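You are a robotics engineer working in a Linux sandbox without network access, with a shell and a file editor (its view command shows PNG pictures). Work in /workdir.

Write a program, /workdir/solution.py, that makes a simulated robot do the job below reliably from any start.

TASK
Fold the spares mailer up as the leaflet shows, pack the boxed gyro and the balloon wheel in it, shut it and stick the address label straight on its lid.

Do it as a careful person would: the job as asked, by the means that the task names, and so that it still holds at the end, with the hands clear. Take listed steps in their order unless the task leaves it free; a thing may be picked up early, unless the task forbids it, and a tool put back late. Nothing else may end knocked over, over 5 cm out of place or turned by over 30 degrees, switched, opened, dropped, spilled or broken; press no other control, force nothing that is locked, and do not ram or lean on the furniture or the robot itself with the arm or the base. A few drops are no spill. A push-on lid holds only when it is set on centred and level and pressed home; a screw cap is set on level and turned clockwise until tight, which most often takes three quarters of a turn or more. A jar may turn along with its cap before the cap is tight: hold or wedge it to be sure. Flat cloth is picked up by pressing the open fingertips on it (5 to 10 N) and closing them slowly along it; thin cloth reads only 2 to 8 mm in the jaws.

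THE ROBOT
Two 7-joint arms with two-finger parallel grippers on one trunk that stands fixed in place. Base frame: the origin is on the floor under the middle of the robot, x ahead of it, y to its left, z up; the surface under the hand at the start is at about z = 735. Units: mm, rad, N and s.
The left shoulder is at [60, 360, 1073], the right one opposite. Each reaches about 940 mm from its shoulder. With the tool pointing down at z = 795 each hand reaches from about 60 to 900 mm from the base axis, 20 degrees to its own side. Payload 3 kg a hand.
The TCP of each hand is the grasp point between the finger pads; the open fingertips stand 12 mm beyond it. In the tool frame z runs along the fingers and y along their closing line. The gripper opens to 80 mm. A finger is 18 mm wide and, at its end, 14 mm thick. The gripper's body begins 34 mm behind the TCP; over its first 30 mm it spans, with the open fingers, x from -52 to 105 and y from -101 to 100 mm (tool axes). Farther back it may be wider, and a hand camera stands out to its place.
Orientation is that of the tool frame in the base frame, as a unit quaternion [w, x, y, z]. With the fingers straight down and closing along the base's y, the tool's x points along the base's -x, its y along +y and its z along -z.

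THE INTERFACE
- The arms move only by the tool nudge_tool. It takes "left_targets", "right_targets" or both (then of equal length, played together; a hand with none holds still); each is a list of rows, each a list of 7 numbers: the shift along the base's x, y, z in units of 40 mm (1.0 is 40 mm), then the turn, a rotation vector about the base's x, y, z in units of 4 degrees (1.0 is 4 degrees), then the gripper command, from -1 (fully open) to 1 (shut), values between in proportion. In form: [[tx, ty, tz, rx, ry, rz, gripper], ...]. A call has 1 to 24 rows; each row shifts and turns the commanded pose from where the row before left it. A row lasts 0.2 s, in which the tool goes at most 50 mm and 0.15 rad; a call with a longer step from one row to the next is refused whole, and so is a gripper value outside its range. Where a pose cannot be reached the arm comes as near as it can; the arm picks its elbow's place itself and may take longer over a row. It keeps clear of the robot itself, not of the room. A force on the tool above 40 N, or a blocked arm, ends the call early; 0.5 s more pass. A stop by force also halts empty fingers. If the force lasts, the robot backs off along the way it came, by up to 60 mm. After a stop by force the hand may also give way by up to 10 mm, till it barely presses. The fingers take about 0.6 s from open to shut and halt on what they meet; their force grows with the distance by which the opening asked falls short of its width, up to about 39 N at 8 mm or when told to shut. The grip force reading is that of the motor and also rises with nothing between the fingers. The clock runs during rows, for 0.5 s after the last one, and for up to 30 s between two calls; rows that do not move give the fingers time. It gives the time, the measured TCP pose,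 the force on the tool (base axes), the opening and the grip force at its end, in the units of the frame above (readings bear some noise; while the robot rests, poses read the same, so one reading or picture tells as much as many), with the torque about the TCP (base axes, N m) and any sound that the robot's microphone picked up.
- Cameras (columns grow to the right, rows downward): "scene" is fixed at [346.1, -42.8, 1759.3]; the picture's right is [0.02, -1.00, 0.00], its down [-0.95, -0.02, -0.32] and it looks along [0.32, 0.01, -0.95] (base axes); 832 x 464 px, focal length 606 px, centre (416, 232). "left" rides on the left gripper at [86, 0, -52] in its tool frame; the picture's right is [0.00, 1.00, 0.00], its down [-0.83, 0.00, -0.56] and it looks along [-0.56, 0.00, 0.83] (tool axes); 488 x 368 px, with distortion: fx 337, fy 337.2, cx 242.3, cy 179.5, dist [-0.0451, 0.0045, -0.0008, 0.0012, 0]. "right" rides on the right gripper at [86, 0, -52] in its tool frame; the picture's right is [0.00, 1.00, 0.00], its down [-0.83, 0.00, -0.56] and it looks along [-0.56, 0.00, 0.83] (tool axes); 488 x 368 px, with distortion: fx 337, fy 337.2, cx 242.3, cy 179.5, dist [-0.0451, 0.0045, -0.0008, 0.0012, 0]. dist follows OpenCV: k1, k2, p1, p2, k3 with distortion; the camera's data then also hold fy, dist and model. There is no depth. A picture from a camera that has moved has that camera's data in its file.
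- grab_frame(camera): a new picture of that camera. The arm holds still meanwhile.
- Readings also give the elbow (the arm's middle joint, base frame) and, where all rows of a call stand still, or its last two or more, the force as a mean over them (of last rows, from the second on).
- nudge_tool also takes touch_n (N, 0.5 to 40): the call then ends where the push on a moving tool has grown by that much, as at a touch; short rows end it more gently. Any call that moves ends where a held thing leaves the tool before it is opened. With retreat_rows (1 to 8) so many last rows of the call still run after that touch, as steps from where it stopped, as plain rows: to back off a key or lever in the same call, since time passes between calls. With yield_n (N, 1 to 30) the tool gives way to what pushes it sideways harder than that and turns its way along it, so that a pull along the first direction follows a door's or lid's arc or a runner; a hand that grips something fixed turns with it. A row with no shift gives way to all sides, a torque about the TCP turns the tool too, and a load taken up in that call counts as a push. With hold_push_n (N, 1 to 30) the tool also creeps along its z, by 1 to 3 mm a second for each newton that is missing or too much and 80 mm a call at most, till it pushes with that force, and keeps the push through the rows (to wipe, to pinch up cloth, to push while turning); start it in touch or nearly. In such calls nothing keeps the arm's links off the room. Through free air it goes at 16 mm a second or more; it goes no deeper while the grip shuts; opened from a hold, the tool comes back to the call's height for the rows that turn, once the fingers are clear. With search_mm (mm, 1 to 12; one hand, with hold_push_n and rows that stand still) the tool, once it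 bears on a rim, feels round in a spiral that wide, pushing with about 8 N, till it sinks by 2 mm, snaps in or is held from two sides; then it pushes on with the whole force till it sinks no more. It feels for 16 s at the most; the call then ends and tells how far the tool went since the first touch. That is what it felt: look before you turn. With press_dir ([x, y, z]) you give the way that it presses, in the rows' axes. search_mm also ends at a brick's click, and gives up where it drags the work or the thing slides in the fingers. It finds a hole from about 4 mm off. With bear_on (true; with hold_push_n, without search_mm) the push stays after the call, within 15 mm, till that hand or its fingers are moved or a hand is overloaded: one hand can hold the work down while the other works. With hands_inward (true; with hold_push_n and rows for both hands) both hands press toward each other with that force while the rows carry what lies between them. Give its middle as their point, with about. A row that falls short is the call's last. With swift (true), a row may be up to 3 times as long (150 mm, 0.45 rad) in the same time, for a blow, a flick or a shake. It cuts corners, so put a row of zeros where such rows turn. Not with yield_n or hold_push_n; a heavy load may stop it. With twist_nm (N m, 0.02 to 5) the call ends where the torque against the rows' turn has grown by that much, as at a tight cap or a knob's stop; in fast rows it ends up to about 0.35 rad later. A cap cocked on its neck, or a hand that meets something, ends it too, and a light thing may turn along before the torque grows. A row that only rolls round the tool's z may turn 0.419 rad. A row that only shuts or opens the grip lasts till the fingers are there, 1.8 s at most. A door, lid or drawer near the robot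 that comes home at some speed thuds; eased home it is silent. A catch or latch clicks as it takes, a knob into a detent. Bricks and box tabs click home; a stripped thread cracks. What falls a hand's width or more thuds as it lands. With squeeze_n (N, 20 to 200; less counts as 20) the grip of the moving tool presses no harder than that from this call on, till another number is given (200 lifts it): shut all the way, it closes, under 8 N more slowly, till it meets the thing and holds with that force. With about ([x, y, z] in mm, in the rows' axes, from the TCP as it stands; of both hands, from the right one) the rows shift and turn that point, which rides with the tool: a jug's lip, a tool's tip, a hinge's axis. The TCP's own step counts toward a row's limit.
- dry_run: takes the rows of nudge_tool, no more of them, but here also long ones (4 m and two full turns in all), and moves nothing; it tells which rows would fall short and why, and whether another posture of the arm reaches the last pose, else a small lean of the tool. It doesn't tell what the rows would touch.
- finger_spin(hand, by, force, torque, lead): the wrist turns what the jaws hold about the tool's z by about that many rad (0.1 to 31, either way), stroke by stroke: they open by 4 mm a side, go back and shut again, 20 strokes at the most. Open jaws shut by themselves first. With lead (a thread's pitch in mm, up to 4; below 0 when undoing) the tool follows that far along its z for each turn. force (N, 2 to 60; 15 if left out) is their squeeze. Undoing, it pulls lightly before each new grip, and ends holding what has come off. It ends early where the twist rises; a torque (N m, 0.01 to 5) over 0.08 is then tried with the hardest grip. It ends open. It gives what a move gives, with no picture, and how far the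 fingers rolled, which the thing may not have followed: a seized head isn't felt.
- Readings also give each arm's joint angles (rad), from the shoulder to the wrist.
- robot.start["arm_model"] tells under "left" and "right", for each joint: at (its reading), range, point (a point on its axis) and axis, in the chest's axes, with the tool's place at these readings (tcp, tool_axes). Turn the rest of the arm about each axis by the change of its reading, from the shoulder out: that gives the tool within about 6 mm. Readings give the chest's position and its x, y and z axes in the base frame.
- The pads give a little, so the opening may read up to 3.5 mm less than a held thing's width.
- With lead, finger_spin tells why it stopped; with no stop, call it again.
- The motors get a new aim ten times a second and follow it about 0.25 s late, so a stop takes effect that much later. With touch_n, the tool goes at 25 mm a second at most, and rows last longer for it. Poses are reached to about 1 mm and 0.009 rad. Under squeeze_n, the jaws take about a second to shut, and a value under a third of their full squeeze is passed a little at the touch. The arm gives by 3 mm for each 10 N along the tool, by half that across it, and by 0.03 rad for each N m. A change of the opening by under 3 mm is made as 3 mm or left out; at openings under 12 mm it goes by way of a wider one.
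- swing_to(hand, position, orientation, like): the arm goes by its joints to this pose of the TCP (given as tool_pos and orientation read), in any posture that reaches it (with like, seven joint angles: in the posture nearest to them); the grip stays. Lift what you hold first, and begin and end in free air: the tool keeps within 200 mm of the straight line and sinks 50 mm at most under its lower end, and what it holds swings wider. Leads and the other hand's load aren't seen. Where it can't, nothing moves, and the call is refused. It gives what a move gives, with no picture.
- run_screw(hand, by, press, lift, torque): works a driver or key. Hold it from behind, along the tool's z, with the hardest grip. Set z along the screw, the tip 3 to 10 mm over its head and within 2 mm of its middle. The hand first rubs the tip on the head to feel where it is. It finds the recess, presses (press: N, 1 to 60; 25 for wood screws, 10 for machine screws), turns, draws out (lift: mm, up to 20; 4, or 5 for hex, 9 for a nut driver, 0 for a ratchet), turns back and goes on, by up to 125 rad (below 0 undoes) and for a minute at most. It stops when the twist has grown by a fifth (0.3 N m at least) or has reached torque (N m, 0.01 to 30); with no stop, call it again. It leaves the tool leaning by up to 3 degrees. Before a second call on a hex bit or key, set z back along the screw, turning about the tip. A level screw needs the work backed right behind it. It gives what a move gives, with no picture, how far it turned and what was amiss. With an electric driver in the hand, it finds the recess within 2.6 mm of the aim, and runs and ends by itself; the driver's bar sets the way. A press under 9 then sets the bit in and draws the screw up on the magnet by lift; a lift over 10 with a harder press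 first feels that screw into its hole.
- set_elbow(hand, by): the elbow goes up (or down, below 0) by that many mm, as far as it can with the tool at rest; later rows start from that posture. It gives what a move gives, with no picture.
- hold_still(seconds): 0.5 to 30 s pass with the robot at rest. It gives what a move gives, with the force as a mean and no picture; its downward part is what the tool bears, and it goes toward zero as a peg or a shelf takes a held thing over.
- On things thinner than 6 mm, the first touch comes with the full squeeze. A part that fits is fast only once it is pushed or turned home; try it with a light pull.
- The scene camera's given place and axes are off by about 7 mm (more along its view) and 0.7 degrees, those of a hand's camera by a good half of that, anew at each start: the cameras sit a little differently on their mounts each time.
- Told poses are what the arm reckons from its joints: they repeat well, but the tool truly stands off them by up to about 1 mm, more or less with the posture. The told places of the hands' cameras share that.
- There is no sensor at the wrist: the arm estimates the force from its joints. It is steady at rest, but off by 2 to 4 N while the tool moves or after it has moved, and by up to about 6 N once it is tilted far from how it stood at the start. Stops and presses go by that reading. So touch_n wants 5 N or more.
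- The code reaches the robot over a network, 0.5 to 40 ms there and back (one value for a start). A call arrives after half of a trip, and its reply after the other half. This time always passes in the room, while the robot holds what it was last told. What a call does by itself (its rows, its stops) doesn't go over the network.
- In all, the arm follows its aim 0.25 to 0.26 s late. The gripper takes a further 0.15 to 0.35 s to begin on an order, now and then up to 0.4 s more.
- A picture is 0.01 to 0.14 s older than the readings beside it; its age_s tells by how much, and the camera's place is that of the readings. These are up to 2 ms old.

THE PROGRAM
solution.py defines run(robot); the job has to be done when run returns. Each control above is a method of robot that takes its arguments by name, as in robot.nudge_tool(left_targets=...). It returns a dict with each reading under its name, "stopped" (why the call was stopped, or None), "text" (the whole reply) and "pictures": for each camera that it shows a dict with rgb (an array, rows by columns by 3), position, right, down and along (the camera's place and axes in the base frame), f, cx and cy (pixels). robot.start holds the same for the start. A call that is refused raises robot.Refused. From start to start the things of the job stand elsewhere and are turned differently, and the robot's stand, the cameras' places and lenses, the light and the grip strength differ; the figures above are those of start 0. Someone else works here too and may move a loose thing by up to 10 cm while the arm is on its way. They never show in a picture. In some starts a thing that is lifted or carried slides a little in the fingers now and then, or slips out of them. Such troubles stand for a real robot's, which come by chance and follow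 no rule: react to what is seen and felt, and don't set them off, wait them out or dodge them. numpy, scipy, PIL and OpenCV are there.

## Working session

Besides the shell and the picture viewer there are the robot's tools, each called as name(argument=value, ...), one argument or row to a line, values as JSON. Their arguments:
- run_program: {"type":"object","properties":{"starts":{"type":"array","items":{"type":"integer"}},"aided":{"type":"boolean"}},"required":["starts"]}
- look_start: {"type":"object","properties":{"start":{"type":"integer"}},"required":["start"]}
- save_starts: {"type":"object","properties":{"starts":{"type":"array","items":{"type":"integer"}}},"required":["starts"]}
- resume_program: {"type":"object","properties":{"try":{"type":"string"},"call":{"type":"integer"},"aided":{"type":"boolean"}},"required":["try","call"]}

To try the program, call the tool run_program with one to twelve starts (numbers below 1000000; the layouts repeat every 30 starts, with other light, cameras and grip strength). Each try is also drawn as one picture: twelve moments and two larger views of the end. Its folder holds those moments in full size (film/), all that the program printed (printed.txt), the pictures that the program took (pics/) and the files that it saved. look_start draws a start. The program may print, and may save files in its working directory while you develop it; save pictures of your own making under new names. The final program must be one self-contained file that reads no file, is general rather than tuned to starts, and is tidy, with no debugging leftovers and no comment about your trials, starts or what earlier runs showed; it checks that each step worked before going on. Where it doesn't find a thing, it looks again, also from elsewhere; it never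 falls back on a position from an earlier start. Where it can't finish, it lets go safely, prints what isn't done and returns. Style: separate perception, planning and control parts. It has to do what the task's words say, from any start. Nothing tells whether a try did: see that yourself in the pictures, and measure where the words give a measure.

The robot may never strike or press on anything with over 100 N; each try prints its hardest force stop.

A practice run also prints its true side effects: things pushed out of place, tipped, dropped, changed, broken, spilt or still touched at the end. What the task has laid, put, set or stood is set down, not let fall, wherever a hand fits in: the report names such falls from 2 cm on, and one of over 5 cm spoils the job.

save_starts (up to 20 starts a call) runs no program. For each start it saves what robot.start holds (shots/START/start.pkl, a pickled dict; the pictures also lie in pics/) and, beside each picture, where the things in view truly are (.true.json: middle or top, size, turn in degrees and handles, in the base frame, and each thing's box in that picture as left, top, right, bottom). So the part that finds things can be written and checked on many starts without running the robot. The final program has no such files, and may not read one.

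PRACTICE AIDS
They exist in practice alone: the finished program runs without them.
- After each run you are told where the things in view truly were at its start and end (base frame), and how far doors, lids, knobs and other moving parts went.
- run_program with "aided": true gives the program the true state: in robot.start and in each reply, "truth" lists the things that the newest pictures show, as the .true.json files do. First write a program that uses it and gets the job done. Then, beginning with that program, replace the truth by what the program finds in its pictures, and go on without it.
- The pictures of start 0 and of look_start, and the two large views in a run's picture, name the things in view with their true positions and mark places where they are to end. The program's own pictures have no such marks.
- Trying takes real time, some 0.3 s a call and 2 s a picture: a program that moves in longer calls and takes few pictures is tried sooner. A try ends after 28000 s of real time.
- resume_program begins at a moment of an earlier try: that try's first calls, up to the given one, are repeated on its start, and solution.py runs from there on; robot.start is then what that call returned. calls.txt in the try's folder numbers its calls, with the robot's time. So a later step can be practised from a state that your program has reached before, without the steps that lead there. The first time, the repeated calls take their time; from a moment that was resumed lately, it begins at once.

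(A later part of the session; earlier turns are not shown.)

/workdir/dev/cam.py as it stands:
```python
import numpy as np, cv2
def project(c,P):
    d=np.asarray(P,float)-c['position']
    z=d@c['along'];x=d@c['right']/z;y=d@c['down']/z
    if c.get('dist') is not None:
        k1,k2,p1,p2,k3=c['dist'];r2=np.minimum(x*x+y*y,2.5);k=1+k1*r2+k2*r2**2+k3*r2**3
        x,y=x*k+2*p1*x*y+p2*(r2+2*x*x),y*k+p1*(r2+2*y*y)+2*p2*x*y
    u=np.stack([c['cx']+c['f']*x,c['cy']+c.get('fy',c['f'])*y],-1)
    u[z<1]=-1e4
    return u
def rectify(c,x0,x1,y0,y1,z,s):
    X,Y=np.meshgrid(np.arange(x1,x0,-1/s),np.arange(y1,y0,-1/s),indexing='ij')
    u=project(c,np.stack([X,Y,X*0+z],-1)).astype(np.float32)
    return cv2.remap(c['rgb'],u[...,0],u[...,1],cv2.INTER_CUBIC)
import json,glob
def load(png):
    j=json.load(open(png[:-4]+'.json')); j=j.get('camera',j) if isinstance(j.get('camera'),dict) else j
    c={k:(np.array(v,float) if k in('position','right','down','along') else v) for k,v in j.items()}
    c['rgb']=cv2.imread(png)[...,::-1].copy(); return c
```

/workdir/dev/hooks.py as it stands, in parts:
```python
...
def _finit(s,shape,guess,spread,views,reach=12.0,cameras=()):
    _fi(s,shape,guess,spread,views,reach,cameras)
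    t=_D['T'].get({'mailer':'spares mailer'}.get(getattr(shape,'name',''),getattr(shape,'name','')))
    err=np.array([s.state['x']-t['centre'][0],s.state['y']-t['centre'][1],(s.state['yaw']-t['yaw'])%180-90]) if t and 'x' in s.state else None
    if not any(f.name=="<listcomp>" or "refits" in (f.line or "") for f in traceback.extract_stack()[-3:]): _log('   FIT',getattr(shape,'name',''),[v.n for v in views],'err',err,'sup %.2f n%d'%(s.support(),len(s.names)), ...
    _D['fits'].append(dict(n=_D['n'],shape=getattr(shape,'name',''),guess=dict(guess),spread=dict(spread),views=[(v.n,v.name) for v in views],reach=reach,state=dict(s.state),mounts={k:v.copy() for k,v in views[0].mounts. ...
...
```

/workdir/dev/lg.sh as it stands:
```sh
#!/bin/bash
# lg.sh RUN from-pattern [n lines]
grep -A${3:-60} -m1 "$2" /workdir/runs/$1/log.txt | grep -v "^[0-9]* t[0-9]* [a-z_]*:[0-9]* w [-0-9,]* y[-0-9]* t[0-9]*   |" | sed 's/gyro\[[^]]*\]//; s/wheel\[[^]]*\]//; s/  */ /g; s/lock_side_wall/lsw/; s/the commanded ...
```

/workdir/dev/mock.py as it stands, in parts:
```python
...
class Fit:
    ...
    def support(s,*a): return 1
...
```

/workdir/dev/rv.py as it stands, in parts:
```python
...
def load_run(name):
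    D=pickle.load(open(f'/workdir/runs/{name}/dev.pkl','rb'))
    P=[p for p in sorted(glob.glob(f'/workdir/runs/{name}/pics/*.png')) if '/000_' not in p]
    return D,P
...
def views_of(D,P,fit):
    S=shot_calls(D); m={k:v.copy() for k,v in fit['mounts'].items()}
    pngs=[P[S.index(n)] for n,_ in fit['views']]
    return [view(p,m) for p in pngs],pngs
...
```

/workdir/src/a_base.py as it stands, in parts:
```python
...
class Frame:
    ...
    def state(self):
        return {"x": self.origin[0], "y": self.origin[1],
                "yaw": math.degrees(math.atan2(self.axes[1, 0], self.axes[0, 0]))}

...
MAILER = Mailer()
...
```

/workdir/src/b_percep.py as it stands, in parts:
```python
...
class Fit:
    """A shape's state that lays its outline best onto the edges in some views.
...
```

```bash
cd /workdir; dev/lg.sh 078_start15 "== locking the right" 26;  dev/lg.sh 078_start15 "== locking the left" 70
```

```text
== locking the right wall after call 114
115 t203 lsw:3 r 585,-14,749 y0 t0 | l[0,0,14] w2 r[-1,0,1] w0 s57 
116 t206 lsw:3 r 585,-14,748 y0 t0 | l[-1,0,12] w2 r[-1,-6,5] w0 s57 
117 t210 lsw:3 r 585,-12,749 y1 t0 Ri=40 Ro=12 Rt=24 | l[-2,2,13] w2 r[-1,-2,1] w0 s70 
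118 t212 lsw:3 r 585,-13,749 y1 t0 Ri=27 Ro=61 Rt=15 | l[-2,2,13] w2 r[-2,-1,0] w0 s70 
119 t214 lsw:3 r 585,-13,748 y1 t0 Ro=73 | l[-3,4,15] w2 r[-1,-1,0] w80 s70 
120 t217 lsw:3 r 585,-13,748 y1 t0 Ri=54 Ro=90 Rt=30 | l[-1,1,14] w2 r[0,0,5] w60 s70 
121 t218 lsw:8 r 585,-13,748 y1 t0 Rt=41 | l[1,-1,11] w2 r[-1,-1,2] w55 s69 
122 t221 lsw:8 r 585,-13,748 y1 t0 Ri=64 Ro=88 Rt=86 | l[0,2,13] w2 r[0,0,2] w30 s61 
123 t222 lsw:8 r 585,-13,748 y0 t0 RBe=90 RFe=90 Ri=69 Rt=93 | l[-1,2,12] w2 r[-3,1,6] w22 s58 
124 t224 lsw:8 r 585,-14,748 y1 t0 B=87 Ri=106 Ro=90 Rt=74 | l[-1,-2,11] w2 r[-3,-1,7] w9 s57 
125 t225 lsw:9 r 585,-14,748 y1 t0 | l[-1,0,12] w2 r[-3,-1,8] w9 s57 
 PALM right o90.1 t73.8 i106.5 tab v91.59 z0.44 palm v94.8 z67.4 w9.1 ff41.5 fz8
126 t225 lsw:9 l 585,-14,748 y1 t0 | l[-2,0,16] w2 s18 r[-2,-1,8] w9 
127 t227 lsw:9 r 585,-14,748 y1 t0 Ri=100 Rt=80 | l[-2,0,15] w2 r[-5,-3,24] w9 s57 heard: click, click 
128 t228 lsw:9 r 585,-14,748 y1 t0 | l[-2,0,16] w2 r[-4,-2,25] w9 s57 
129 t229 lsw:9 r 585,-14,748 y1 t0 Ri=98 Rt=82 | l[-1,0,15] w2 r[-3,-4,27] w9 s57 
130 t230 lsw:9 r 585,-14,748 y1 t0 | l[-1,0,15] w2 r[-4,-4,28] w9 s57 
 PALM right o90.3 t82.1 i98.4 tab v91.59 z-0.57 palm v94.3 z60.2 w9.4 ff22.0 fz28
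132 t235 lsw:10 r 585,-14,748 y1 t0 | l[-2,0,17] w2 r[0,1,1] w36 s57 
133 t236 lsw:11 r 585,-14,749 y1 t0 | l[-3,0,17] w2 r[0,1,-1] w60 s56 
134 t238 lsw:13 r 585,-14,748 y1 t0 | l[-2,4,19] w2 r[-1,2,-1] w80 s60 
== taking it in the right hand after call 136
137 t242 hold_for_left_side:3 r 585,-14,749 y1 t0 | l[0,-1,16] w2 r[-1,2,0] w40 s67 
138 t244 hold_for_left_side:3 r 587,-13,749 y2 t0 | l[3,-1,16] w2 r[-3,1,0] w2 s66 
== locking the left wall after call 171
172 t312 lsw:2 l 683,-89,748 y0 t0 | l[0,0,-1] w80 s20 r[-2,-1,12] w2 
173 t314 lsw:3 l 683,-89,748 y0 t0 | l[0,0,0] w0 s16 r[-3,-1,13] w2 
174 t316 lsw:3 l 683,-89,748 y0 t0 | l[2,5,2] w0 s16 r[-3,-1,12] w2 
175 t321 lsw:3 l 683,-89,748 y0 t0 Li=41 Lo=11 Lt=24 | l[-1,3,-1] w0 s32 r[-3,-2,13] w2 
176 t323 lsw:3 l 683,-89,748 y0 t0 Li=28 Lo=60 Lt=16 | l[-2,1,-1] w0 s30 r[-3,-1,12] w2 
177 t325 lsw:3 l 683,-89,748 y0 t0 Lo=74 | l[-2,1,0] w80 s31 r[-2,-1,12] w2 
178 t328 lsw:3 l 683,-89,748 y0 t0 Li=45 Lo=90 Lt=37 | l[0,2,3] w60 s32 r[-3,-2,12] w2 
179 t329 lsw:8 l 683,-89,748 y0 t0 Li=43 Lt=52 | l[0,0,2] w56 s32 r[-3,-1,12] w2 
180 t332 lsw:8 l 683,-89,748 y0 t0 LBe=92 LFe=92 Li=49 Lo=89 Lt=98 | l[1,-1,2] w32 s21 r[-3,-1,13] w2 
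181 t333 lsw:8 l 683,-88,749 y0 t0 LBe=90 LFe=90 Li=64 | l[0,-1,-2] w22 s18 r[-2,1,0] w2 STOP stopped in row 5 (left hand): the held thing left the tool; 
182 t334 lsw:8 r 682,-88,748 y0 t0 | l[-2,0,-2] w22 r[4,0,9] w2 s66 
183 t336 lsw:8 l 682,-88,748 y0 t0 | l[-4,2,8] w22 s18 r[4,0,8] w2 
184 t338 lsw:8 l 682,-89,748 y0 t0 Li=110 Lt=70 | l[-4,3,10] w9 s18 r[4,1,8] w2 
185 t338 lsw:9 l 682,-89,748 y0 t0 | l[-3,2,10] w9 s18 r[3,1,8] w2 
 PALM left o90.3 t70.4 i109.6 tab v91.40 z0.81 palm v94.6 z69.6 w8.8 ff41.2 fz10
186 t339 lsw:9 r 682,-89,748 y0 t0 | l[-3,2,10] w9 r[2,0,15] w2 s65 
187 t341 lsw:9 l 682,-89,748 y0 t0 Li=100 Lo=90 Lt=80 | l[-8,4,25] w9 s17 r[3,0,14] w2 heard: click, click 
188 t342 lsw:9 l 682,-89,748 y0 t0 | l[-8,4,24] w9 s17 r[3,0,14] w2 
189 t343 lsw:9 l 682,-89,748 y0 t0 | l[-5,4,25] w9 s17 r[3,0,14] w2 
190 t344 lsw:9 l 682,-89,748 y0 t0 | l[-4,5,25] w9 s17 r[3,0,14] w2 
191 t345 lsw:9 l 682,-89,748 y0 t0 Li=99 Lt=82 | l[-5,4,26] w9 s17 r[3,0,15] w2 
192 t346 lsw:9 l 682,-89,748 y0 t0 | l[-7,5,29] w9 s17 r[3,0,14] w2 
 PALM left o90.2 t82.7 i97.7 tab v91.48 z-0.63 palm v94.3 z60.3 w9.4 ff21.8 fz28
194 t351 lsw:10 l 682,-89,748 y0 t0 Li=96 | l[0,-1,0] w36 s17 r[1,-1,16] w2 
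195 t353 lsw:11 l 682,-89,748 y0 t0 | l[1,0,-2] w60 s17 r[1,-1,16] w2 
196 t354 lsw:13 l 682,-89,748 y0 t0 | l[0,-2,0] w80 s17 r[0,-2,16] w2 
== letting go of the tray after call 198
199 t357 leave_tray:1 l 682,-89,748 y0 t0 | l[0,0,-1] w80 s15 r[-1,-3,16] w2 
200 t359 leave_tray:1 l 682,-89,749 y0 t0 | l[-1,-1,-3] w80 s-5 r[0,-2,17] w2 
201 t362 leave_tray:2 r 582,-3,749 y0 t1 | l[0,-1,-2] w80 r[1,0,-1] w2 s66 
202 t363 leave_tray:2 r 582,-3,748 y0 t0 | l[0,-1,-2] w80 r[0,0,3] w2 s65 
203 t364 leave_tray:2 r 582,-3,748 y0 t0 | l[0,-1,-2] w80 r[-1,-4,12] w2 s65 
204 t365 leave_tray:2 r 582,-3,749 y1 t0 | l[0,-1,-2] w80 r[0,3,15] w2 s65 
205 t366 leave_tray:3 r 564,-4,748 y0 t0 | l[0,-1,-2] w80 r[0,0,3] w40 s65 
206 t369 leave_tray:3 r 565,-4,748 y1 t0 | l[0,0,-1] w80 r[-1,1,0] w80 s64 
207 t371 leave_tray:4 lr 565,-4,748 y1 t0 | l[0,-1,1] w80 s-2 r[0,1,1] w80 s59 
211 t374 leave_tray:4 lr 565,-4,748 y1 t0 | l[1,0,0] w80 s-1 r[-2,1,0] w80 s66 
215 t378 give_up:4 l 565,-4,748 y1 t0 | l[0,0,0] w80 s-1 r[-2,1,0] w80 
216 t379 give_up:5 l 565,-4,748 y1 t0 | l[0,-1,-3] w80 s-1 r[-2,1,0] w80 
217 t380 give_up:4 r 565,-4,748 y1 t0 | l[0,-1,-3] w80 r[-2,1,0] w80 s66 
218 t381 give_up:5 r 565,-4,748 y1 t0 | l[0,0,-2] w80 r[0,0,-1] w80 s66 
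END {'B': 91.3, 'F': 90.8, 'lid': -22.9, 'LBe': 89.5, 'RBe': 89.7, 'RFe': 89.5, 'Ri': 98.4, 'Ro': 90.2, 'Rt': 82.0, 'LFe': 89.5, 'Li': 96.5, 'Lo': 90.4, 'Lt': 81.6} [([16
```

```bash
cd /workdir; cat src/b_percep.py; grep -c FIT runs/078_start15/log.txt; for s in 15 16 17 18 20 21 23 24; do grep -E "leave_tray:[23] " runs/078_start$s/log.txt | tail -3 | cut -c1-110; done
```

```text
# ---------------------------------------------------------------- perception

class View:
    """One picture with its camera.

    The camera's mount corrects its told place: a shift and a turn in its own axes, then a shift
    and a tilt of its arm in the base's x and y.
    """

    def __init__(self, name, shot, mounts):
        self.name, self.mounts = name, mounts
        self.eye = np.array(shot["position"], float)
        told = np.column_stack([shot["right"], shot["down"], shot["along"]])
        self.axes = Rotation.from_matrix(told).as_matrix()
        self.focal = np.array([shot["f"], shot.get("fy", shot["f"])], float)
        self.centre = np.array([shot["cx"], shot["cy"]], float)
        self.dist = np.zeros(5) if shot.get("dist") is None else np.array(shot["dist"], float)
        rgb = np.asarray(shot["rgb"], np.float32)
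        self.height, self.width = rgb.shape[:2]
        self.grey = rgb @ np.float32([0.3, 0.59, 0.11])
        red, green, blue = np.log(cv2.GaussianBlur(rgb, (0, 0), 0.7) + 6).transpose(2, 0, 1)
        warm, bright = red - blue - self.colour_cast(red - blue) - 0.25, 0.6 * (green - math.log(120))
        self.tints = {"card": warm, "dark": -warm, "blue": -warm - 0.7, "yellow": warm + bright,
                      "white": 0.8 * (blue - math.log(110))}

    @staticmethod
    def colour_cast(warmth):
        """How warm this camera shows grey things: the board is the coolest large surface in any picture."""
        cast = np.percentile(warmth[warmth > -0.4], 15)
        for _ in range(3):
            cast = np.median(warmth[np.abs(warmth - cast) < 0.2])
        return cast

    def frame(self):
        mount = self.mounts[self.name]
        turn = rot_x(mount[3]) @ rot_y(mount[4]) @ rot_z(mount[5])
        arm = Frame(self.eye + [mount[6], mount[7], 0], rot_x(mount[8]) @ rot_y(mount[9]) @ self.axes)
        return arm.moved(mount[:3], turn)

    def pixels(self, local):
        """Pixels of points given in the camera's own frame."""
        depth = np.maximum(local[..., 2], 1e-3)
        x, y = local[..., 0] / depth, local[..., 1] / depth
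        k1, k2, p1, p2, k3 = self.dist
        r2 = np.minimum(x * x + y * y, 2.5)
        gain = 1 + r2 * (k1 + r2 * (k2 + r2 * k3))
        bent = np.stack([x * gain + 2 * p1 * x * y + p2 * (r2 + 2 * x * x),
                         y * gain + p1 * (r2 + 2 * y * y) + 2 * p2 * x * y], -1)
        return np.clip(self.centre + self.focal * bent, -1e4, 1e4)

    def project(self, points):
        return self.pixels(self.frame().local(points))

    def shows(self, pixels, margin=5):
        """Which pixels lie in the picture and, for a hand's camera, above its own fingers."""
        bottom = self.height - margin if self.name == "scene" else 0.72 * self.height
        x, y = pixels[..., 0], pixels[..., 1]
        return (x > margin) & (x < self.width - margin) & (y > margin) & (y < bottom)

    @staticmethod
    def sample(image, pixels):
        grid = np.asarray(pixels, np.float32)
        return cv2.remap(image, grid[..., 0], grid[..., 1], cv2.INTER_LINEAR,
                         borderMode=cv2.BORDER_REPLICATE)


class Outline:
    """The points of a shape's edges that stand against the background in one view."""

    def __init__(self, shape, state, view):
        self.view = view
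        frames, camera = shape.frames(state), view.frame()
        self.names = np.concatenate([[name] * len(slab.points) for name, slab in shape.slabs.items()])
        self.local = np.vstack([slab.points for slab in shape.slabs.values()])
        points = camera.local(self.points(frames))
        tangents = np.vstack([slab.tangents @ frames[name].axes.T
                              for name, slab in shape.slabs.items()]) @ camera.axes
        rays = points / np.linalg.norm(points, axis=1)[:, None]
        across = np.cross(rays, tangents)
        size = np.linalg.norm(across, axis=1)
        across /= np.maximum(size, 1e-9)[:, None] * view.focal[0]

        def covered(offset):
            probes = (rays + offset * across) @ camera.axes.T
            return np.any([slab.crossed(frames[name].local(camera.origin), probes @ frames[name].axes)
                           for name, slab in shape.slabs.items()], 0)

        one, other = covered(0.05), covered(-0.05)
        across[one] *= -1
        pixels = view.pixels(points)
        keep = (one != other) & ~covered(2.5) & ~covered(5) & covered(-2.5)
        keep &= (size > 0.3) & (points[:, 2] > 40) & view.shows(pixels)
        along = (view.pixels(points + 0.1 * tangents) - pixels)[keep]
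        normals = along[:, ::-1] * [1, -1] / np.linalg.norm(along, axis=1)[:, None]
        outward = (view.pixels(rays + across) - pixels)[keep]
        self.normals = normals * np.sign((normals * outward).sum(1))[:, None]
        self.names, self.local, self.pixels = self.names[keep], self.local[keep], pixels[keep]
        self.scale = view.focal[0] / points[keep, 2]

    def points(self, frames):
        points = np.zeros_like(self.local)
        for name, frame in frames.items():
            own = self.names == name
            points[own] = frame.point(self.local[own])
        return points

    def measure(self, colour, reach):
        """How many pixels outward the true edge lies from each point; nan where none is seen."""
        if not len(self.pixels):
            return np.zeros(0)
        limit = np.clip(reach * self.scale, 2.5, 45)[:, None]
        steps = np.arange(-math.ceil(limit.max()) - 5, math.ceil(limit.max()) + 5.1, 0.5)
        line = self.pixels[:, None] + self.normals[:, None] * steps[:, None]
        beside = self.normals[:, None, ::-1] * [1, -1]
        tint, grey = (np.mean([self.view.sample(image, line + k * beside) for k in (-1, 0, 1)], 0)
                      for image in (self.view.tints[colour], self.view.grey))
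        drop = np.mean([np.roll(tint, k, 1) - np.roll(tint, -k, 1) for k in (2, 4, 6)], 0)
        peak = (drop >= np.roll(drop, 1, 1)) & (drop >= np.roll(drop, -1, 1))
        valid = peak & (drop > 0.22) & (np.abs(steps) <= limit) & self.view.shows(line)
        best = np.argmax(valid * np.minimum(drop, 0.45) * np.exp(-(steps / limit) ** 2), 1)
        near = np.abs(steps - steps[best][:, None]) <= 2
        slope = np.roll(grey, 1, 1) - np.roll(grey, -1, 1)
        slope *= np.sign((slope * near).sum(1))[:, None]
        sharp = (slope * near).max(1) > 5
        weight = np.where(sharp[:, None], slope, drop) * near
        weight = np.maximum(weight - 0.4 * weight.max(1)[:, None], 0)
        offset = (weight * steps).sum(1) / np.maximum(weight.sum(1), 1e-9)
        return np.where(valid.any(1), offset, np.nan)


class Fit:
    """A shape's state that lays its outline best onto the edges in some views.

    spread names what may change and by about how much; reach is how far off the edges may be;
    cameras names those whose mounts are calibrated along with it.
    """

    EDGE_PIXELS = 1.0
    MOUNT_SPREAD = np.array([5.0, 5.0, 6.0, 0.5, 0.5, 0.5, 0.4, 0.4, 0.15, 0.15])

    def __init__(self, shape, guess, spread, views, reach=12.0, cameras=()):
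        self.shape, self.state, self.views = shape, dict(guess), views
        self.free, self.cameras = list(spread), cameras
        sigma = np.concatenate([list(spread.values())] + [self.MOUNT_SPREAD] * len(cameras))
        first = self._values()
        for span in [max(2.5, reach * 0.7 ** k) for k in range(int(3 * math.log(reach)) + 2)]:
            outlines = [Outline(shape, self.state, view) for view in views]
            offsets = np.concatenate([o.measure(shape.colour, span) for o in outlines])
            scale = np.concatenate([np.maximum(0.7, 0.3 * span * o.scale) for o in outlines])
            seen = np.isfinite(offsets)
            slopes, values = self._slopes(outlines)[seen], self._values()
            step = np.zeros(len(values))
            for _ in range(6):
                weight = 1 / (1 + ((offsets[seen] - slopes @ step) / scale[seen]) ** 2) ** 2
                weighted = slopes.T * weight / (scale[seen] / 0.7 * self.EDGE_PIXELS) ** 2
                information = weighted @ slopes + np.diag(sigma ** -2.0)
                step = np.linalg.solve(information, weighted @ offsets[seen] + (first - values) / sigma ** 2)
            self._assign(values + step)
        self.error = dict(zip(self.free, np.sqrt(np.diag(np.linalg.inv(information)))))
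        self.outlines = [Outline(shape, self.state, view) for view in views]
        self.offsets = np.concatenate([o.measure(shape.colour, 2.5) for o in self.outlines])
        self.names = np.concatenate([o.names for o in self.outlines])
        self.matched = np.abs(np.nan_to_num(self.offsets, nan=9.0)) < 1.5

    def support(self, *panels):
        """The share of the outline (of these panels) that the pictures bear out."""
        own = np.isin(self.names, panels) if panels else np.ones(len(self.names), bool)
        return self.matched[own].sum() / max(own.sum(), 8)

    def _values(self):
        mounts = [self.views[0].mounts[name] for name in self.cameras]
        return np.concatenate([[self.state.get(key, 0.0) for key in self.free]] + mounts)

    def _assign(self, values):
        self.state.update(zip(self.free, values))
        for name, mount in zip(self.cameras, values[len(self.free):].reshape(-1, len(self.MOUNT_SPREAD))):
            self.views[0].mounts[name] = mount.copy()

    def _slopes(self, outlines):
        values, columns = self._values(), []
        for change in 0.01 * np.eye(len(values)):
            self._assign(values + change)
            frames = self.shape.frames(self.state)
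            columns.append(np.concatenate([((o.view.project(o.points(frames)) - o.pixels) * o.normals).sum(1)
                                           for o in outlines]) / 0.01)
        self._assign(values)
        return np.array(columns).T


def edge_contrast(state, panel, views):
    """How clearly the pictures show the edges of one of the mailer's panels where this state puts them."""
    frames, slab = MAILER.frames(state), MAILER.slabs[panel]
    points, tangents = frames[panel].point(slab.points), slab.tangents @ frames[panel].axes.T
    contrasts = []
    for view in views:
        eye, pixels = view.frame().origin, view.project(points)
        seen = view.shows(pixels, 8)
        for name, other in MAILER.slabs.items():
            start, rays = frames[name].local(eye), (points - eye) @ frames[name].axes
            seen &= ~other.crossed(start, rays, 0.97)
        along = view.project(points + tangents) - pixels
        normals = along[:, ::-1] * [1, -1] / np.maximum(np.linalg.norm(along, axis=1), 1e-6)[:, None]
        line = pixels[:, None] + normals[:, None] * np.arange(-2.0, 2.1)[:, None]
        contrasts += list(np.ptp(np.log(view.sample(view.grey, line) + 10), axis=1)[seen])
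    return np.minimum(contrasts, 0.3).sum() / (len(contrasts) + 8)


def flap_angle(state, flap, views):
    return max(range(-32, 121, 4), key=lambda angle: edge_contrast({**state, flap: angle}, flap, views))


def stands_upright(state, wall, views):
    fit = Fit(MAILER, state, {"x": 2, "y": 2, "yaw": 1, wall: 20}, views, 20)
    return fit.state[wall] > 80 and fit.support(wall) > 0.3


def lid_gap(state, views):
    """The largest share of the shut lid's place in which a view shows the dark inside of the box."""
    grid = np.stack(np.broadcast_arrays(np.arange(-48, 49, 4)[:, None], np.arange(-80, 81, 4), WALL), -1)
    shares = []
    for view in views:
        pixels = view.project(Frame.of(state).point(grid))
        grey = view.sample(cv2.GaussianBlur(view.grey, (0, 0), 2), pixels)[view.shows(pixels)]
        if len(grey) > 100:
            shares.append(np.mean(grey < 0.35 * np.percentile(grey, 80)))
    return max(shares, default=1.0)


def search(shape, views, area, z=0.0):
    """The state in which a flat-lying shape best matches its colour's patches, and how well (0 to 1).

    area gives the least and the greatest x and y to try; z is how far above the board it lies.
    """
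    corners = np.vstack([slab.corners for slab in shape.slabs.values()])
    radius = np.linalg.norm(corners, axis=1).max()
    cell = 2.0 if radius < 100 else 4.0
    half = math.ceil(radius / cell) + 8
    xs, ys = (np.arange(low - half * cell, high + half * cell, cell) for low, high in area)
    top = CARD_Z + z + max(slab.high for slab in shape.slabs.values())
    grid = np.stack(np.broadcast_arrays(xs[:, None], ys[None], top), -1)
    evidence, count = 0, 0
    for view in views:
        pixels = view.project(grid)
        shown = view.shows(pixels)
        evidence = evidence + shown * np.clip(view.sample(view.tints[shape.colour], pixels) / 0.2, -1, 1)
        count = count + shown
    evidence = np.float32(evidence / np.maximum(count, 1))
    best, state = -1.0, None
    for yaw in shape.turns:
        mask = np.zeros((2 * half + 1,) * 2, np.float32)
        for slab in shape.slabs.values():
            cells = (slab.corners @ rot_z(yaw)[:2, :2].T / cell + half)[:, ::-1]
            cv2.fillConvexPoly(mask, np.round(8 * cells).astype(np.int32), 1.0, shift=3)
        template = mask - cv2.GaussianBlur(mask, (0, 0), 4)
        scores = cv2.matchTemplate(evidence, template, cv2.TM_CCORR) / np.abs(template).sum()
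        _, score, _, (column, row) = cv2.minMaxLoc(scores)
        if score > best:
            best, state = score, {"x": xs[row + half], "y": ys[column + half], "z": z, "yaw": float(yaw)}
    return state, best


def find(shape, views, area, z=0.0):
    """The state of a thing that lies somewhere in the area, or None if the views don't show it."""
    state, score = search(shape, views, area, z)
    if score < (0.45 if shape in (GYRO, WHEEL) else 0.25):
        return None
    fit = Fit(shape, state, {"x": 20, "y": 20, "yaw": 5 if len(shape.turns) > 1 else 0.1}, views, 8)
    return fit.state if fit.support() > 0.45 else None


def around(state, radius):
    return [(state[axis] - radius, state[axis] + radius) for axis in "xy"]


def nearby(state):
    """States shifted and turned a little from this one."""
    return [{**state, **Frame.of(state).moved((u, v, 0), rot_z(yaw)).state()}
            for u in (-25, 0, 25) for v in (-25, 0, 25) for yaw in (-8, 0, 8)]


def apart(one, other):
    return math.hypot(one["x"] - other["x"], one["y"] - other["y"])
0
204 t365 leave_tray:2 r 582,-3,749 y1 t0   | l[0,-1,-2] w80 r[0,3,15] w2 s65  
205 t366 leave_tray:3 r 564,-4,748 y0 t0   | l[0,-1,-2] w80 r[0,0,3] w40 s65  
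206 t369 leave_tray:3 r 565,-4,748 y1 t0   | l[0,0,-1] w80 r[-1,1,0] w80 s64  
217 t392 leave_tray:2 r 528,-69,748 y0 t0   | l[-2,0,0] w80 r[-3,-4,15] w3 s66  
218 t393 leave_tray:3 r 528,-69,748 y0 t0   | l[-2,0,0] w80 r[0,0,-2] w39 s66  
219 t394 leave_tray:3 r 528,-69,748 y0 t0   | l[-2,0,1] w80 r[-1,1,0] w80 s67  
218 t393 leave_tray:2 r 525,33,748 y1 t0   | l[0,1,-1] w80 r[-1,-4,14] w2 s69  
219 t394 leave_tray:3 r 519,33,748 y1 t0   | l[0,1,-1] w80 r[0,1,0] w40 s69  
220 t396 leave_tray:3 r 519,33,748 y1 t0   | l[0,0,2] w80 r[1,1,0] w80 s69  
215 t386 leave_tray:2 r 575,22,748 y1 t0   | l[0,2,-1] w80 r[-2,-3,13] w3 s66  
216 t387 leave_tray:3 r 575,22,748 y1 t0   | l[1,1,-1] w80 r[0,0,1] w40 s67  
217 t389 leave_tray:3 r 575,22,748 y1 t0   | l[0,2,-1] w80 r[0,0,0] w80 s66  
206 t364 leave_tray:2 r 528,-24,748 y0 t0   | l[0,-1,0] w80 r[-3,-5,14] w3 s66  
207 t365 leave_tray:3 r 528,-24,748 y0 t0   | l[0,-1,0] w80 r[1,-1,1] w40 s66  
208 t367 leave_tray:3 r 528,-24,748 y0 t0   | l[0,-1,0] w80 r[0,0,0] w79 s66  
218 t399 leave_tray:2 r 537,-63,748 y0 t0   | l[1,1,2] w80 r[-1,-3,13] w2 s69  
219 t400 leave_tray:3 r 537,-63,748 y0 t0   | l[1,1,2] w80 r[0,1,-1] w40 s69  
220 t401 leave_tray:3 r 537,-63,748 y0 t0   | l[1,2,2] w80 r[1,3,0] w80 s69  
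213 t381 leave_tray:2 r 535,-32,748 y-1 t0   | l[1,-1,-1] w80 r[-2,-6,14] w2 s66  
214 t382 leave_tray:3 r 528,-32,748 y0 t0   | l[1,-1,-1] w80 r[-2,-2,2] w40 s67  
215 t384 leave_tray:3 r 528,-32,748 y0 t0   | l[0,-1,-1] w80 r[-3,0,-2] w80 s67  
213 t382 leave_tray:2 r 528,36,748 y1 t0   | l[-2,0,-1] w80 r[-2,-4,17] w3 s68  
214 t384 leave_tray:3 r 528,36,748 y1 t0   | l[-2,0,-1] w80 r[0,2,0] w39 s68  
215 t385 leave_tray:3 r 528,36,748 y1 t0   | l[0,-1,-2] w80 r[0,1,0] w80 s67  
```

```bash
cd /workdir; cat src/a_base.py; cat dev/rv.py; ls runs/078_start15/pics | tail -12
```

```text
"""Fold the spares mailer, pack the gyro and the wheel, shut it and stick the label on.

Parts: geometry (what the things look like), perception (where they are), control (how the
arms move), planning (where the hands go) and the job (the steps and their checks).
Lengths are in mm and angles in degrees. A mailer's frame has u ahead, v to the left and z up
from the middle of its base panel.
"""
import math
import re
from contextlib import suppress
from typing import NamedTuple

import cv2
import numpy as np
from scipy.optimize import least_squares
from scipy.spatial.transform import Rotation, Slerp

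HANDS = ("left", "right")
SIDE = {"left": 1, "right": -1}
OTHER = {"left": "right", "right": "left"}


class Trouble(Exception):
    """A step did not work."""


# ------------------------------------------------------------------ geometry

BOARD_Z = 747.0
CARD = 3.0
CARD_Z = BOARD_Z + CARD / 2
HALF_BASE = 56.5
WALL = 57.5
LID = 110.0
LABEL_Z = 822.0 - CARD_Z


def sin(degrees):
    return math.sin(math.radians(degrees))


def cos(degrees):
    return math.cos(math.radians(degrees))


def rot_x(degrees):
    c, s = cos(degrees), sin(degrees)
    return np.array([[1, 0, 0], [0, c, -s], [0, s, c]])


def rot_y(degrees):
    c, s = cos(degrees), sin(degrees)
    return np.array([[c, 0, s], [0, 1, 0], [-s, 0, c]])


def rot_z(degrees):
    c, s = cos(degrees), sin(degrees)
    return np.array([[c, -s, 0], [s, c, 0], [0, 0, 1]])


class Frame:
    """An origin and axes in the base frame."""

    def __init__(self, origin, axes):
        self.origin = np.asarray(origin, float)
        self.axes = axes

    @classmethod
    def on_board(cls, x, y, yaw=0.0, z=0.0):
        return cls((x, y, CARD_Z + z), rot_z(yaw))

    @classmethod
    def of(cls, state):
        return cls.on_board(state["x"], state["y"], state["yaw"], state.get("z", 0.0))

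    def state(self):
        return {"x": self.origin[0], "y": self.origin[1],
                "yaw": math.degrees(math.atan2(self.axes[1, 0], self.axes[0, 0]))}

    def point(self, local):
        return self.origin + np.asarray(local, float) @ self.axes.T

    def local(self, point):
        return (np.asarray(point, float) - self.origin) @ self.axes

    def moved(self, offset, turn=np.eye(3)):
        return Frame(self.point(offset), self.axes @ turn)

    def hinged(self, pivot, turn):
        return self.moved(pivot - turn @ pivot, turn)


class Slab:
    """A convex outline with a thickness, and points spread along its edges."""

    def __init__(self, outline, low, high, spacing=5.0, blind=()):
        corners = np.array(outline, float)
        if cv2.contourArea(corners.astype(np.float32), True) < 0:
            corners = corners[::-1]
        self.corners, self.high = corners, high
        normals, offsets, points, tangents = [(0, 0, 1), (0, 0, -1)], [high, -low], [], []
        for a, b in zip(corners, np.roll(corners, -1, 0)):
            length = np.linalg.norm(b - a)
            along = (b - a) / length
            normals.append((along[1], -along[0], 0))
            offsets.append(along[1] * a[0] - along[0] * a[1])
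            count = max(1, round(length / spacing))
            for k in range(count):
                u, v = a + (b - a) * (k + 0.5) / count
                if not any(u0 < abs(u) < u1 and v0 < abs(v) < v1 for u0, u1, v0, v1 in blind):
                    points += [(u, v, low), (u, v, high)]
                    tangents += [(*along, 0)] * 2
            if high - low > 2 * spacing:
                heights = np.arange(low + spacing / 2, high, spacing)
                points += [(*a, z) for z in heights]
                tangents += [(0, 0, 1)] * len(heights)
        self.normals, self.offsets = np.array(normals, float), np.array(offsets, float)
        self.points, self.tangents = np.array(points, float), np.array(tangents, float)

    def crossed(self, eye, rays, length=np.inf):
        """Which rays from the eye (all in the slab's own frame) meet it within so many times their length."""
        slope = rays @ self.normals.T
        reach = (self.offsets - self.normals @ eye) / np.where(np.abs(slope) < 1e-12, 1e-12, slope)
        enter = np.where(slope < 0, reach, 0).max(1)
        return enter < np.where(slope >= 0, reach, length).min(1, initial=length)


class Solid:
    """A rigid thing on the board: one slab, placed by x, y and yaw."""

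    def __init__(self, name, outline, low, high, colour, turns, spacing=4.0):
        self.name, self.colour, self.turns = name, colour, turns
        self.slabs = {"body": Slab(outline, low, high, spacing)}

    def frames(self, state):
        return {"body": Frame.of(state)}


class Mailer:
    """The die-cut blank: panels that turn about their creases by the angles of a state."""

    name, colour, turns = "mailer", "card", range(-45, 46, 3)

    def __init__(self):
        def both(half):
            return half + [(u, -v) for u, v in half[::-1]]

        outlines = {
            "base": both([(-56.5, 98), (56.5, 98)]),
            "front": both([(-56.5, 95), (-114, 95)]),
            "back": both([(56.5, 95), (114, 95)]),
            "lid": both([(114, 88), (225, 88)]),
            "tuck": both([(224, 83), (260, 83), (272, 77), (278, 62)]),
        }
        self.creases = {"front": ("base", "u", -56.5), "back": ("base", "u", 56.5),
                        "lid": ("back", "u", 114), "tuck": ("lid", "u", 224)}
        ear = [(59.5, 95), (59.5, 145), (63, 148.6), (96.5, 148.6), (110.4, 124.6), (112.4, 95)]
        wing = [(118, 87), (121, 100.5), (131, 113), (146, 125.6), (164.5, 136.5), (200.3, 136.5), (218.7, 87)]
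        flaps = {
            "front ear": ("front", 95, [(-u, v) for u, v in ear]),
            "back ear": ("back", 95, ear),
            "outer": ("base", 98, [(-58, 98), (58, 98), (58, 158), (-58, 158)]),
            "top": ("{} outer", 156.5, [(-54, 156.5), (54, 156.5), (54, 163.5), (-54, 163.5)]),
            "inner": ("{} top", 163.5, [(-54, 163.5), (54, 163.5), (50.7, 220.4), (-50.7, 220.4)]),
            "wing": ("lid", 87, wing),
        }
        for hand, side in SIDE.items():
            for name, (parent, v_crease, outline) in flaps.items():
                outlines[f"{hand} {name}"] = [(u, side * v) for u, v in outline]
                self.creases[f"{hand} {name}"] = (parent.format(hand), "v", side * v_crease)
        notch_and_tabs = [(105, 120, -1, 14), (15, 45, 215, 225)]
        self.slabs = {name: Slab(outline, -CARD / 2, CARD / 2, blind=notch_and_tabs)
                      for name, outline in outlines.items()}

    def frames(self, state):
        frames = {"base": Frame.of(state)}
        for name, (parent, across, at) in self.creases.items():
            angle = math.copysign(1, at) * state.get(name, 0.0)
            if across == "u":
                frames[name] = frames[parent].hinged(np.array([at, 0, 0]), rot_y(-angle))
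            else:
                frames[name] = frames[parent].hinged(np.array([0, at, 0]), rot_x(angle))
        return frames


class HeldLabel:
    """The label as it hangs from the fingertips: slid and turned between them, and drooping."""

    name, colour = "address label", "white"
    OVERHANG = 78

    def __init__(self, tips):
        self.tips, self.slabs = tips, LABEL.slabs

    def frames(self, state):
        held = self.tips.moved((state["along"], state["across"], 0), rot_z(state["turn"]))
        return {"body": held.moved((0, 0, 0), rot_y(state["droop"])).moved((self.OVERHANG - 45, 0, 0))}


def rectangle(length, width):
    return [(a * length / 2, b * width / 2) for a, b in ((1, 1), (-1, 1), (-1, -1), (1, -1))]


def circle(radius):
    return [(radius * cos(a), radius * sin(a)) for a in range(0, 360, 15)]


MAILER = Mailer()
BOARD = Solid("board", rectangle(394, 894), -1.6, -1.5, "dark", range(-8, 9, 2), 12.0)
GYRO = Solid("boxed gyro", rectangle(45, 75), -1.5, 15.5, "blue", range(-90, 90, 10))
WHEEL = Solid("balloon wheel", circle(12.5), 14.9, 15.0, "yellow", [0])
LABEL = Solid("address label", rectangle(90, 66), -0.1, 0.0, "white", range(-30, 31, 5))
# views and fits of a run
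from pt import *
import pickle
def load_run(name):
    D=pickle.load(open(f'/workdir/runs/{name}/dev.pkl','rb'))
    P=[p for p in sorted(glob.glob(f'/workdir/runs/{name}/pics/*.png')) if '/000_' not in p]
    return D,P
def shot_calls(D):
    used={c['n'] for c in D['calls']}; first=min(used)
    return [n for n in range(first,max(used)+5) if n not in used]
def views_of(D,P,fit):
    S=shot_calls(D); m={k:v.copy() for k,v in fit['mounts'].items()}
    pngs=[P[S.index(n)] for n,_ in fit['views']]
    return [view(p,m) for p in pngs],pngs
def paint(v,png,e,f):
    im=cv2.imread(png); 
    for st,col in ((e,(0,255,0)),(f,(0,0,255))):
        cv2.drawContours(im,cv2.findContours(silhouette(MAILER,st,v),cv2.RETR_LIST,cv2.CHAIN_APPROX_NONE)[0],-1,col,1)
    return im
202_left.json
202_left.png
232_left.json
232_left.png
244_left.json
244_left.png
245_right.json
245_right.png
248_left.json
248_left.png
249_right.json
249_right.png
```

```bash
cd /workdir; sed -i 's/traceback.extract_stack()\[-3:\])/traceback.extract_stack()[-3:-1])/' dev/hooks.py; cat dev/pt.py | head -50; cat > dev/t30.py <<'EOF'
from rv import *
import sys,time
from multiprocessing import Pool
def one(run):
    D,P=load_run(run); out=[]
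    W={c['n']:c['where'] for c in D['calls']}
    for f in D['fits']:
        if f['shape']!='mailer' or f['spread'].get('x')!=8 or f['reach']==20 and 'back' not in f['spread']: continue
        V,pngs=views_of(D,P,f); t0=time.time()
        fit=Fit(MAILER,f['guess'],f['spread'],V,f['reach']); t=f['truth']['spares mailer']
        w=W[max(n for n in W if n<=f['n'])]
        out.append('%s %d %-22s nv%d reach%d guess err %5.1f %5.1f | fit err %5.1f %5.1f %4.1f sup %.2f  %.1fs'%(run,f['n'],w,len(V),f['reach'],f['guess']['x']-t['centre'][0],f['guess']['y']-t['centre'][1],fit.state['x']-t['centre'][0],fit.state['y']-t['centre'][1],(fit.state['yaw']-t['yaw'])%180-90,fit.support(),time.time()-t0))
    return out
for o in Pool(4).map(one,sys.argv[1:]): print('\n'.join(o)); print()
EOF
cd dev; nproc; python3 t30.py 078_start15 078_start17 078_start23 078_start24
```

```text
import sys,glob,json,time
sys.path.insert(0,'/workdir/dev')
import cam
for f in sorted(glob.glob('/workdir/src/[a-c]_*.py')): exec(compile(open(f).read(),f,'exec'))
np.set_printoptions(precision=2,suppress=True,linewidth=200)
def mounts0(): return {n:np.zeros(10) for n in ('left','right','scene')}
def view(png,mounts): return View(png[:-4].split('_')[-1],cam.load(png),mounts) 
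def overlay(fit,pngs,sc=1.0):
    out=[];i=0
    for o,p in zip(fit.outlines,pngs):
        im=cv2.resize(cv2.imread(p),None,fx=sc,fy=sc,interpolation=cv2.INTER_CUBIC)
        for px,m in zip(o.pixels,fit.matched[i:i+len(o.pixels)]): cv2.circle(im,tuple(np.round((px+.5)*sc-.5).astype(int)),1,(0,255,0) if m else (0,0,255),-1)
        i+=len(o.pixels); cv2.putText(im,p.split('/')[-1][:-4],(5,15),0,0.5,(0,255,255),1); out.append(im)
    return out
def sheet(ims,cols,path='/workdir/tmp/a.png'):
    H=max(i.shape[0] for i in ims);W=max(i.shape[1] for i in ims)
    ims=[np.pad(i,((0,H-i.shape[0]),(0,W-i.shape[1]),(0,0))) for i in ims]
    while len(ims)%cols: ims.append(ims[0]*0)
    cv2.imwrite(path,np.vstack([np.hstack(ims[i:i+cols]) for i in range(0,len(ims),cols)]))
TRUE={1:(572,-71,13),4:(572,-120,0),9:(572,80,0),19:(565,96,0),22:(576,-51,-4),28:(565,-5,0)}
2
078_start15 29 place_blank:11         nv2 reach12 guess err  -2.0   2.6 | fit err   1.0   0.4  0.5 sup 0.81  1.1s
078_start15 47 raise_back_wall:15     nv2 reach20 guess err  -4.0   4.4 | fit err   0.3   0.2  0.2 sup 0.65  1.2s
078_start15 66 crease_back_wall:19    nv2 reach12 guess err   1.3   0.2 | fit err   0.6   0.0 -0.0 sup 0.62  1.1s
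078_start15 92 fold_ears:2            nv2 reach12 guess err  -0.9   3.6 | fit err   1.4   0.4 -0.4 sup 0.85  1.1s
078_start15 114 fold_ears:22           nv1 reach6 guess err  -0.6   0.4 | fit err   0.6   0.1  0.5 sup 0.92  0.5s
078_start15 136 lock_side_wall:13      nv1 reach6 guess err   0.6   0.1 | fit err   1.6  -1.0  0.0 sup 0.99  0.3s
078_start15 149 fold_ears:2            nv2 reach12 guess err  -3.0  -1.6 | fit err   1.2   0.5 -0.5 sup 0.88  1.1s
078_start15 171 fold_ears:22           nv1 reach6 guess err  -0.8   1.5 | fit err   1.0   0.9 -0.1 sup 0.98  0.5s
078_start15 198 lock_side_wall:13      nv1 reach6 guess err   2.0   0.9 | fit err   0.6   2.2 -0.1 sup 1.00  0.4s
078_start15 214 leave_tray:4           nv4 reach12 guess err  17.1  -1.4 | fit err   1.8  -1.4 -0.1 sup 0.62  2.1s

078_start17 29 place_blank:11         nv2 reach12 guess err  -2.1  -1.2 | fit err  -1.3  -0.1 -0.1 sup 0.78  0.9s
078_start17 47 raise_back_wall:15     nv2 reach20 guess err  -5.3   2.9 | fit err  -1.9   0.1  0.6 sup 0.65  1.1s
078_start17 65 crease_back_wall:19    nv2 reach12 guess err   1.1   1.1 | fit err  -0.5   0.0 -0.5 sup 0.60  1.1s
078_start17 91 fold_ears:2            nv2 reach12 guess err  -1.2   2.7 | fit err  -0.6  -0.5  0.1 sup 0.86  1.1s
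078_start17 113 fold_ears:22           nv1 reach6 guess err  -2.6  -1.5 | fit err  -1.3  -0.6  0.3 sup 0.98  0.5s
078_start17 143 lock_side_wall:13      nv1 reach6 guess err  -0.3   3.4 | fit err  -1.1  -1.2 -0.2 sup 0.96  0.5s
078_start17 159 fold_ears:2            nv2 reach12 guess err  -1.2  -3.4 | fit err  -0.8  -0.6 -0.5 sup 0.88  1.2s
078_start17 181 fold_ears:22           nv1 reach6 guess err  -0.8   0.4 | fit err  -0.4  -0.2 -0.4 sup 0.99  0.5s
078_start17 213 lock_side_wall:13      nv1 reach6 guess err  -2.4   0.8 | fit err  -0.9   1.8  0.2 sup 1.00  0.4s
078_start17 228 leave_tray:4           nv4 reach12 guess err   4.8  -1.3 | fit err  -1.1  -1.6  0.0 sup 0.67  2.0s
078_start17 269 crease_wings:4         nv2 reach12 guess err  -0.1  -3.6 | fit err   0.6  -0.2  0.0 sup 0.67  0.8s
078_start17 306 shut_lid:2             nv2 reach12 guess err  -5.4   1.8 | fit err  -0.7   1.2  0.2 sup 0.85  0.7s
078_start17 329 shut_lid:11            nv4 reach12 guess err  -0.7   2.2 | fit err  -1.1   1.2 -0.1 sup 0.62  1.5s
078_start17 391 stick_label:13         nv4 reach12 guess err  -0.1   1.2 | fit err  -0.6  -1.8  0.3 sup 0.65  1.6s

078_start23 29 place_blank:11         nv2 reach12 guess err  -3.2  -3.1 | fit err  -0.7  -0.3  0.2 sup 0.79  1.1s
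078_start23 48 raise_back_wall:15     nv2 reach20 guess err  -3.7   2.7 | fit err  -0.1  -1.0 -0.3 sup 0.64  1.2s
078_start23 66 crease_back_wall:19    nv2 reach12 guess err   0.9   0.0 | fit err  -0.2  -0.6 -0.3 sup 0.62  1.1s
078_start23 92 fold_ears:2            nv2 reach12 guess err  -2.2   2.2 | fit err   0.5  -1.0 -0.5 sup 0.87  1.1s
078_start23 115 fold_ears:22           nv1 reach6 guess err   0.5  -0.0 | fit err   0.6  -0.6  0.3 sup 0.96  0.5s
078_start23 135 lock_side_wall:13      nv1 reach6 guess err  -0.4  -0.6 | fit err   0.6  -1.7  0.5 sup 0.99  0.5s
078_start23 150 fold_ears:2            nv2 reach12 guess err  -3.1  -2.1 | fit err  -1.0  -0.4 -0.6 sup 0.87  1.1s
078_start23 172 fold_ears:22           nv1 reach6 guess err  -1.0  -0.4 | fit err  -0.1   0.1  0.2 sup 0.99  0.3s
078_start23 208 lock_side_wall:13      nv1 reach6 guess err   1.9  -0.9 | fit err  -0.5   1.7 -0.5 sup 0.99  0.4s
078_start23 223 leave_tray:4           nv4 reach12 guess err   5.9  -1.8 | fit err   1.3  -1.8 -0.2 sup 0.59  2.1s
078_start23 266 crease_wings:4         nv2 reach12 guess err   1.3  -3.8 | fit err   1.1  -1.1 -0.0 sup 0.55  0.7s
078_start23 303 shut_lid:2             nv2 reach12 guess err  -5.9   3.9 | fit err  -0.5   2.2  0.1 sup 0.90  0.9s
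078_start23 329 shut_lid:11            nv4 reach12 guess err  -0.5   3.2 | fit err  -0.1  -1.5  0.0 sup 0.64  1.6s
078_start23 391 stick_label:13         nv4 reach12 guess err   0.9  -0.5 | fit err  -0.3  -1.7  0.4 sup 0.62  1.5s

078_start24 29 place_blank:11         nv2 reach12 guess err  -1.9   3.0 | fit err  -0.1   0.9 -0.3 sup 0.75  1.1s
078_start24 47 raise_back_wall:15     nv2 reach20 guess err  -4.1   2.9 | fit err  -0.5  -0.2  0.5 sup 0.64  1.2s
078_start24 64 crease_back_wall:19    nv2 reach12 guess err   0.5   0.8 | fit err   0.5   0.8  0.3 sup 0.61  1.1s
078_start24 90 fold_ears:2            nv2 reach12 guess err  -1.0   3.2 | fit err   0.7   0.7 -0.1 sup 0.86  1.1s
078_start24 112 fold_ears:22           nv1 reach6 guess err  -0.3   0.7 | fit err   0.7   0.4 -0.1 sup 0.98  0.5s
078_start24 140 lock_side_wall:13      nv1 reach6 guess err   0.7   0.4 | fit err   0.9  -0.7 -0.2 sup 1.00  0.5s
078_start24 156 fold_ears:2            nv2 reach12 guess err   0.1  -1.7 | fit err  -0.3   0.3 -0.7 sup 0.85  1.1s
078_start24 178 fold_ears:22           nv1 reach6 guess err  -1.3   0.3 | fit err  -0.7   0.4  0.2 sup 0.97  0.5s
078_start24 207 lock_side_wall:13      nv1 reach6 guess err  -1.7   0.4 | fit err  -1.0   2.3  0.3 sup 0.96  0.4s
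078_start24 223 leave_tray:4           nv4 reach12 guess err  -0.1  -1.8 | fit err  -0.3  -0.5 -0.4 sup 0.72  2.1s
078_start24 278 crease_wings:4         nv2 reach12 guess err   0.7  -3.5 | fit err   0.7  -0.1  0.4 sup 0.60  0.7s
078_start24 315 shut_lid:2             nv2 reach12 guess err  -3.3   2.9 | fit err  -0.1   2.3 -0.4 sup 0.92  0.7s
078_start24 341 shut_lid:11            nv4 reach12 guess err  -1.1   3.3 | fit err  -0.1  -0.9  0.8 sup 0.65  1.3s
078_start24 416 stick_label:13         nv4 reach12 guess err   0.9  -0.9 | fit err   0.1  -0.8  0.6 sup 0.70  1.5s
```

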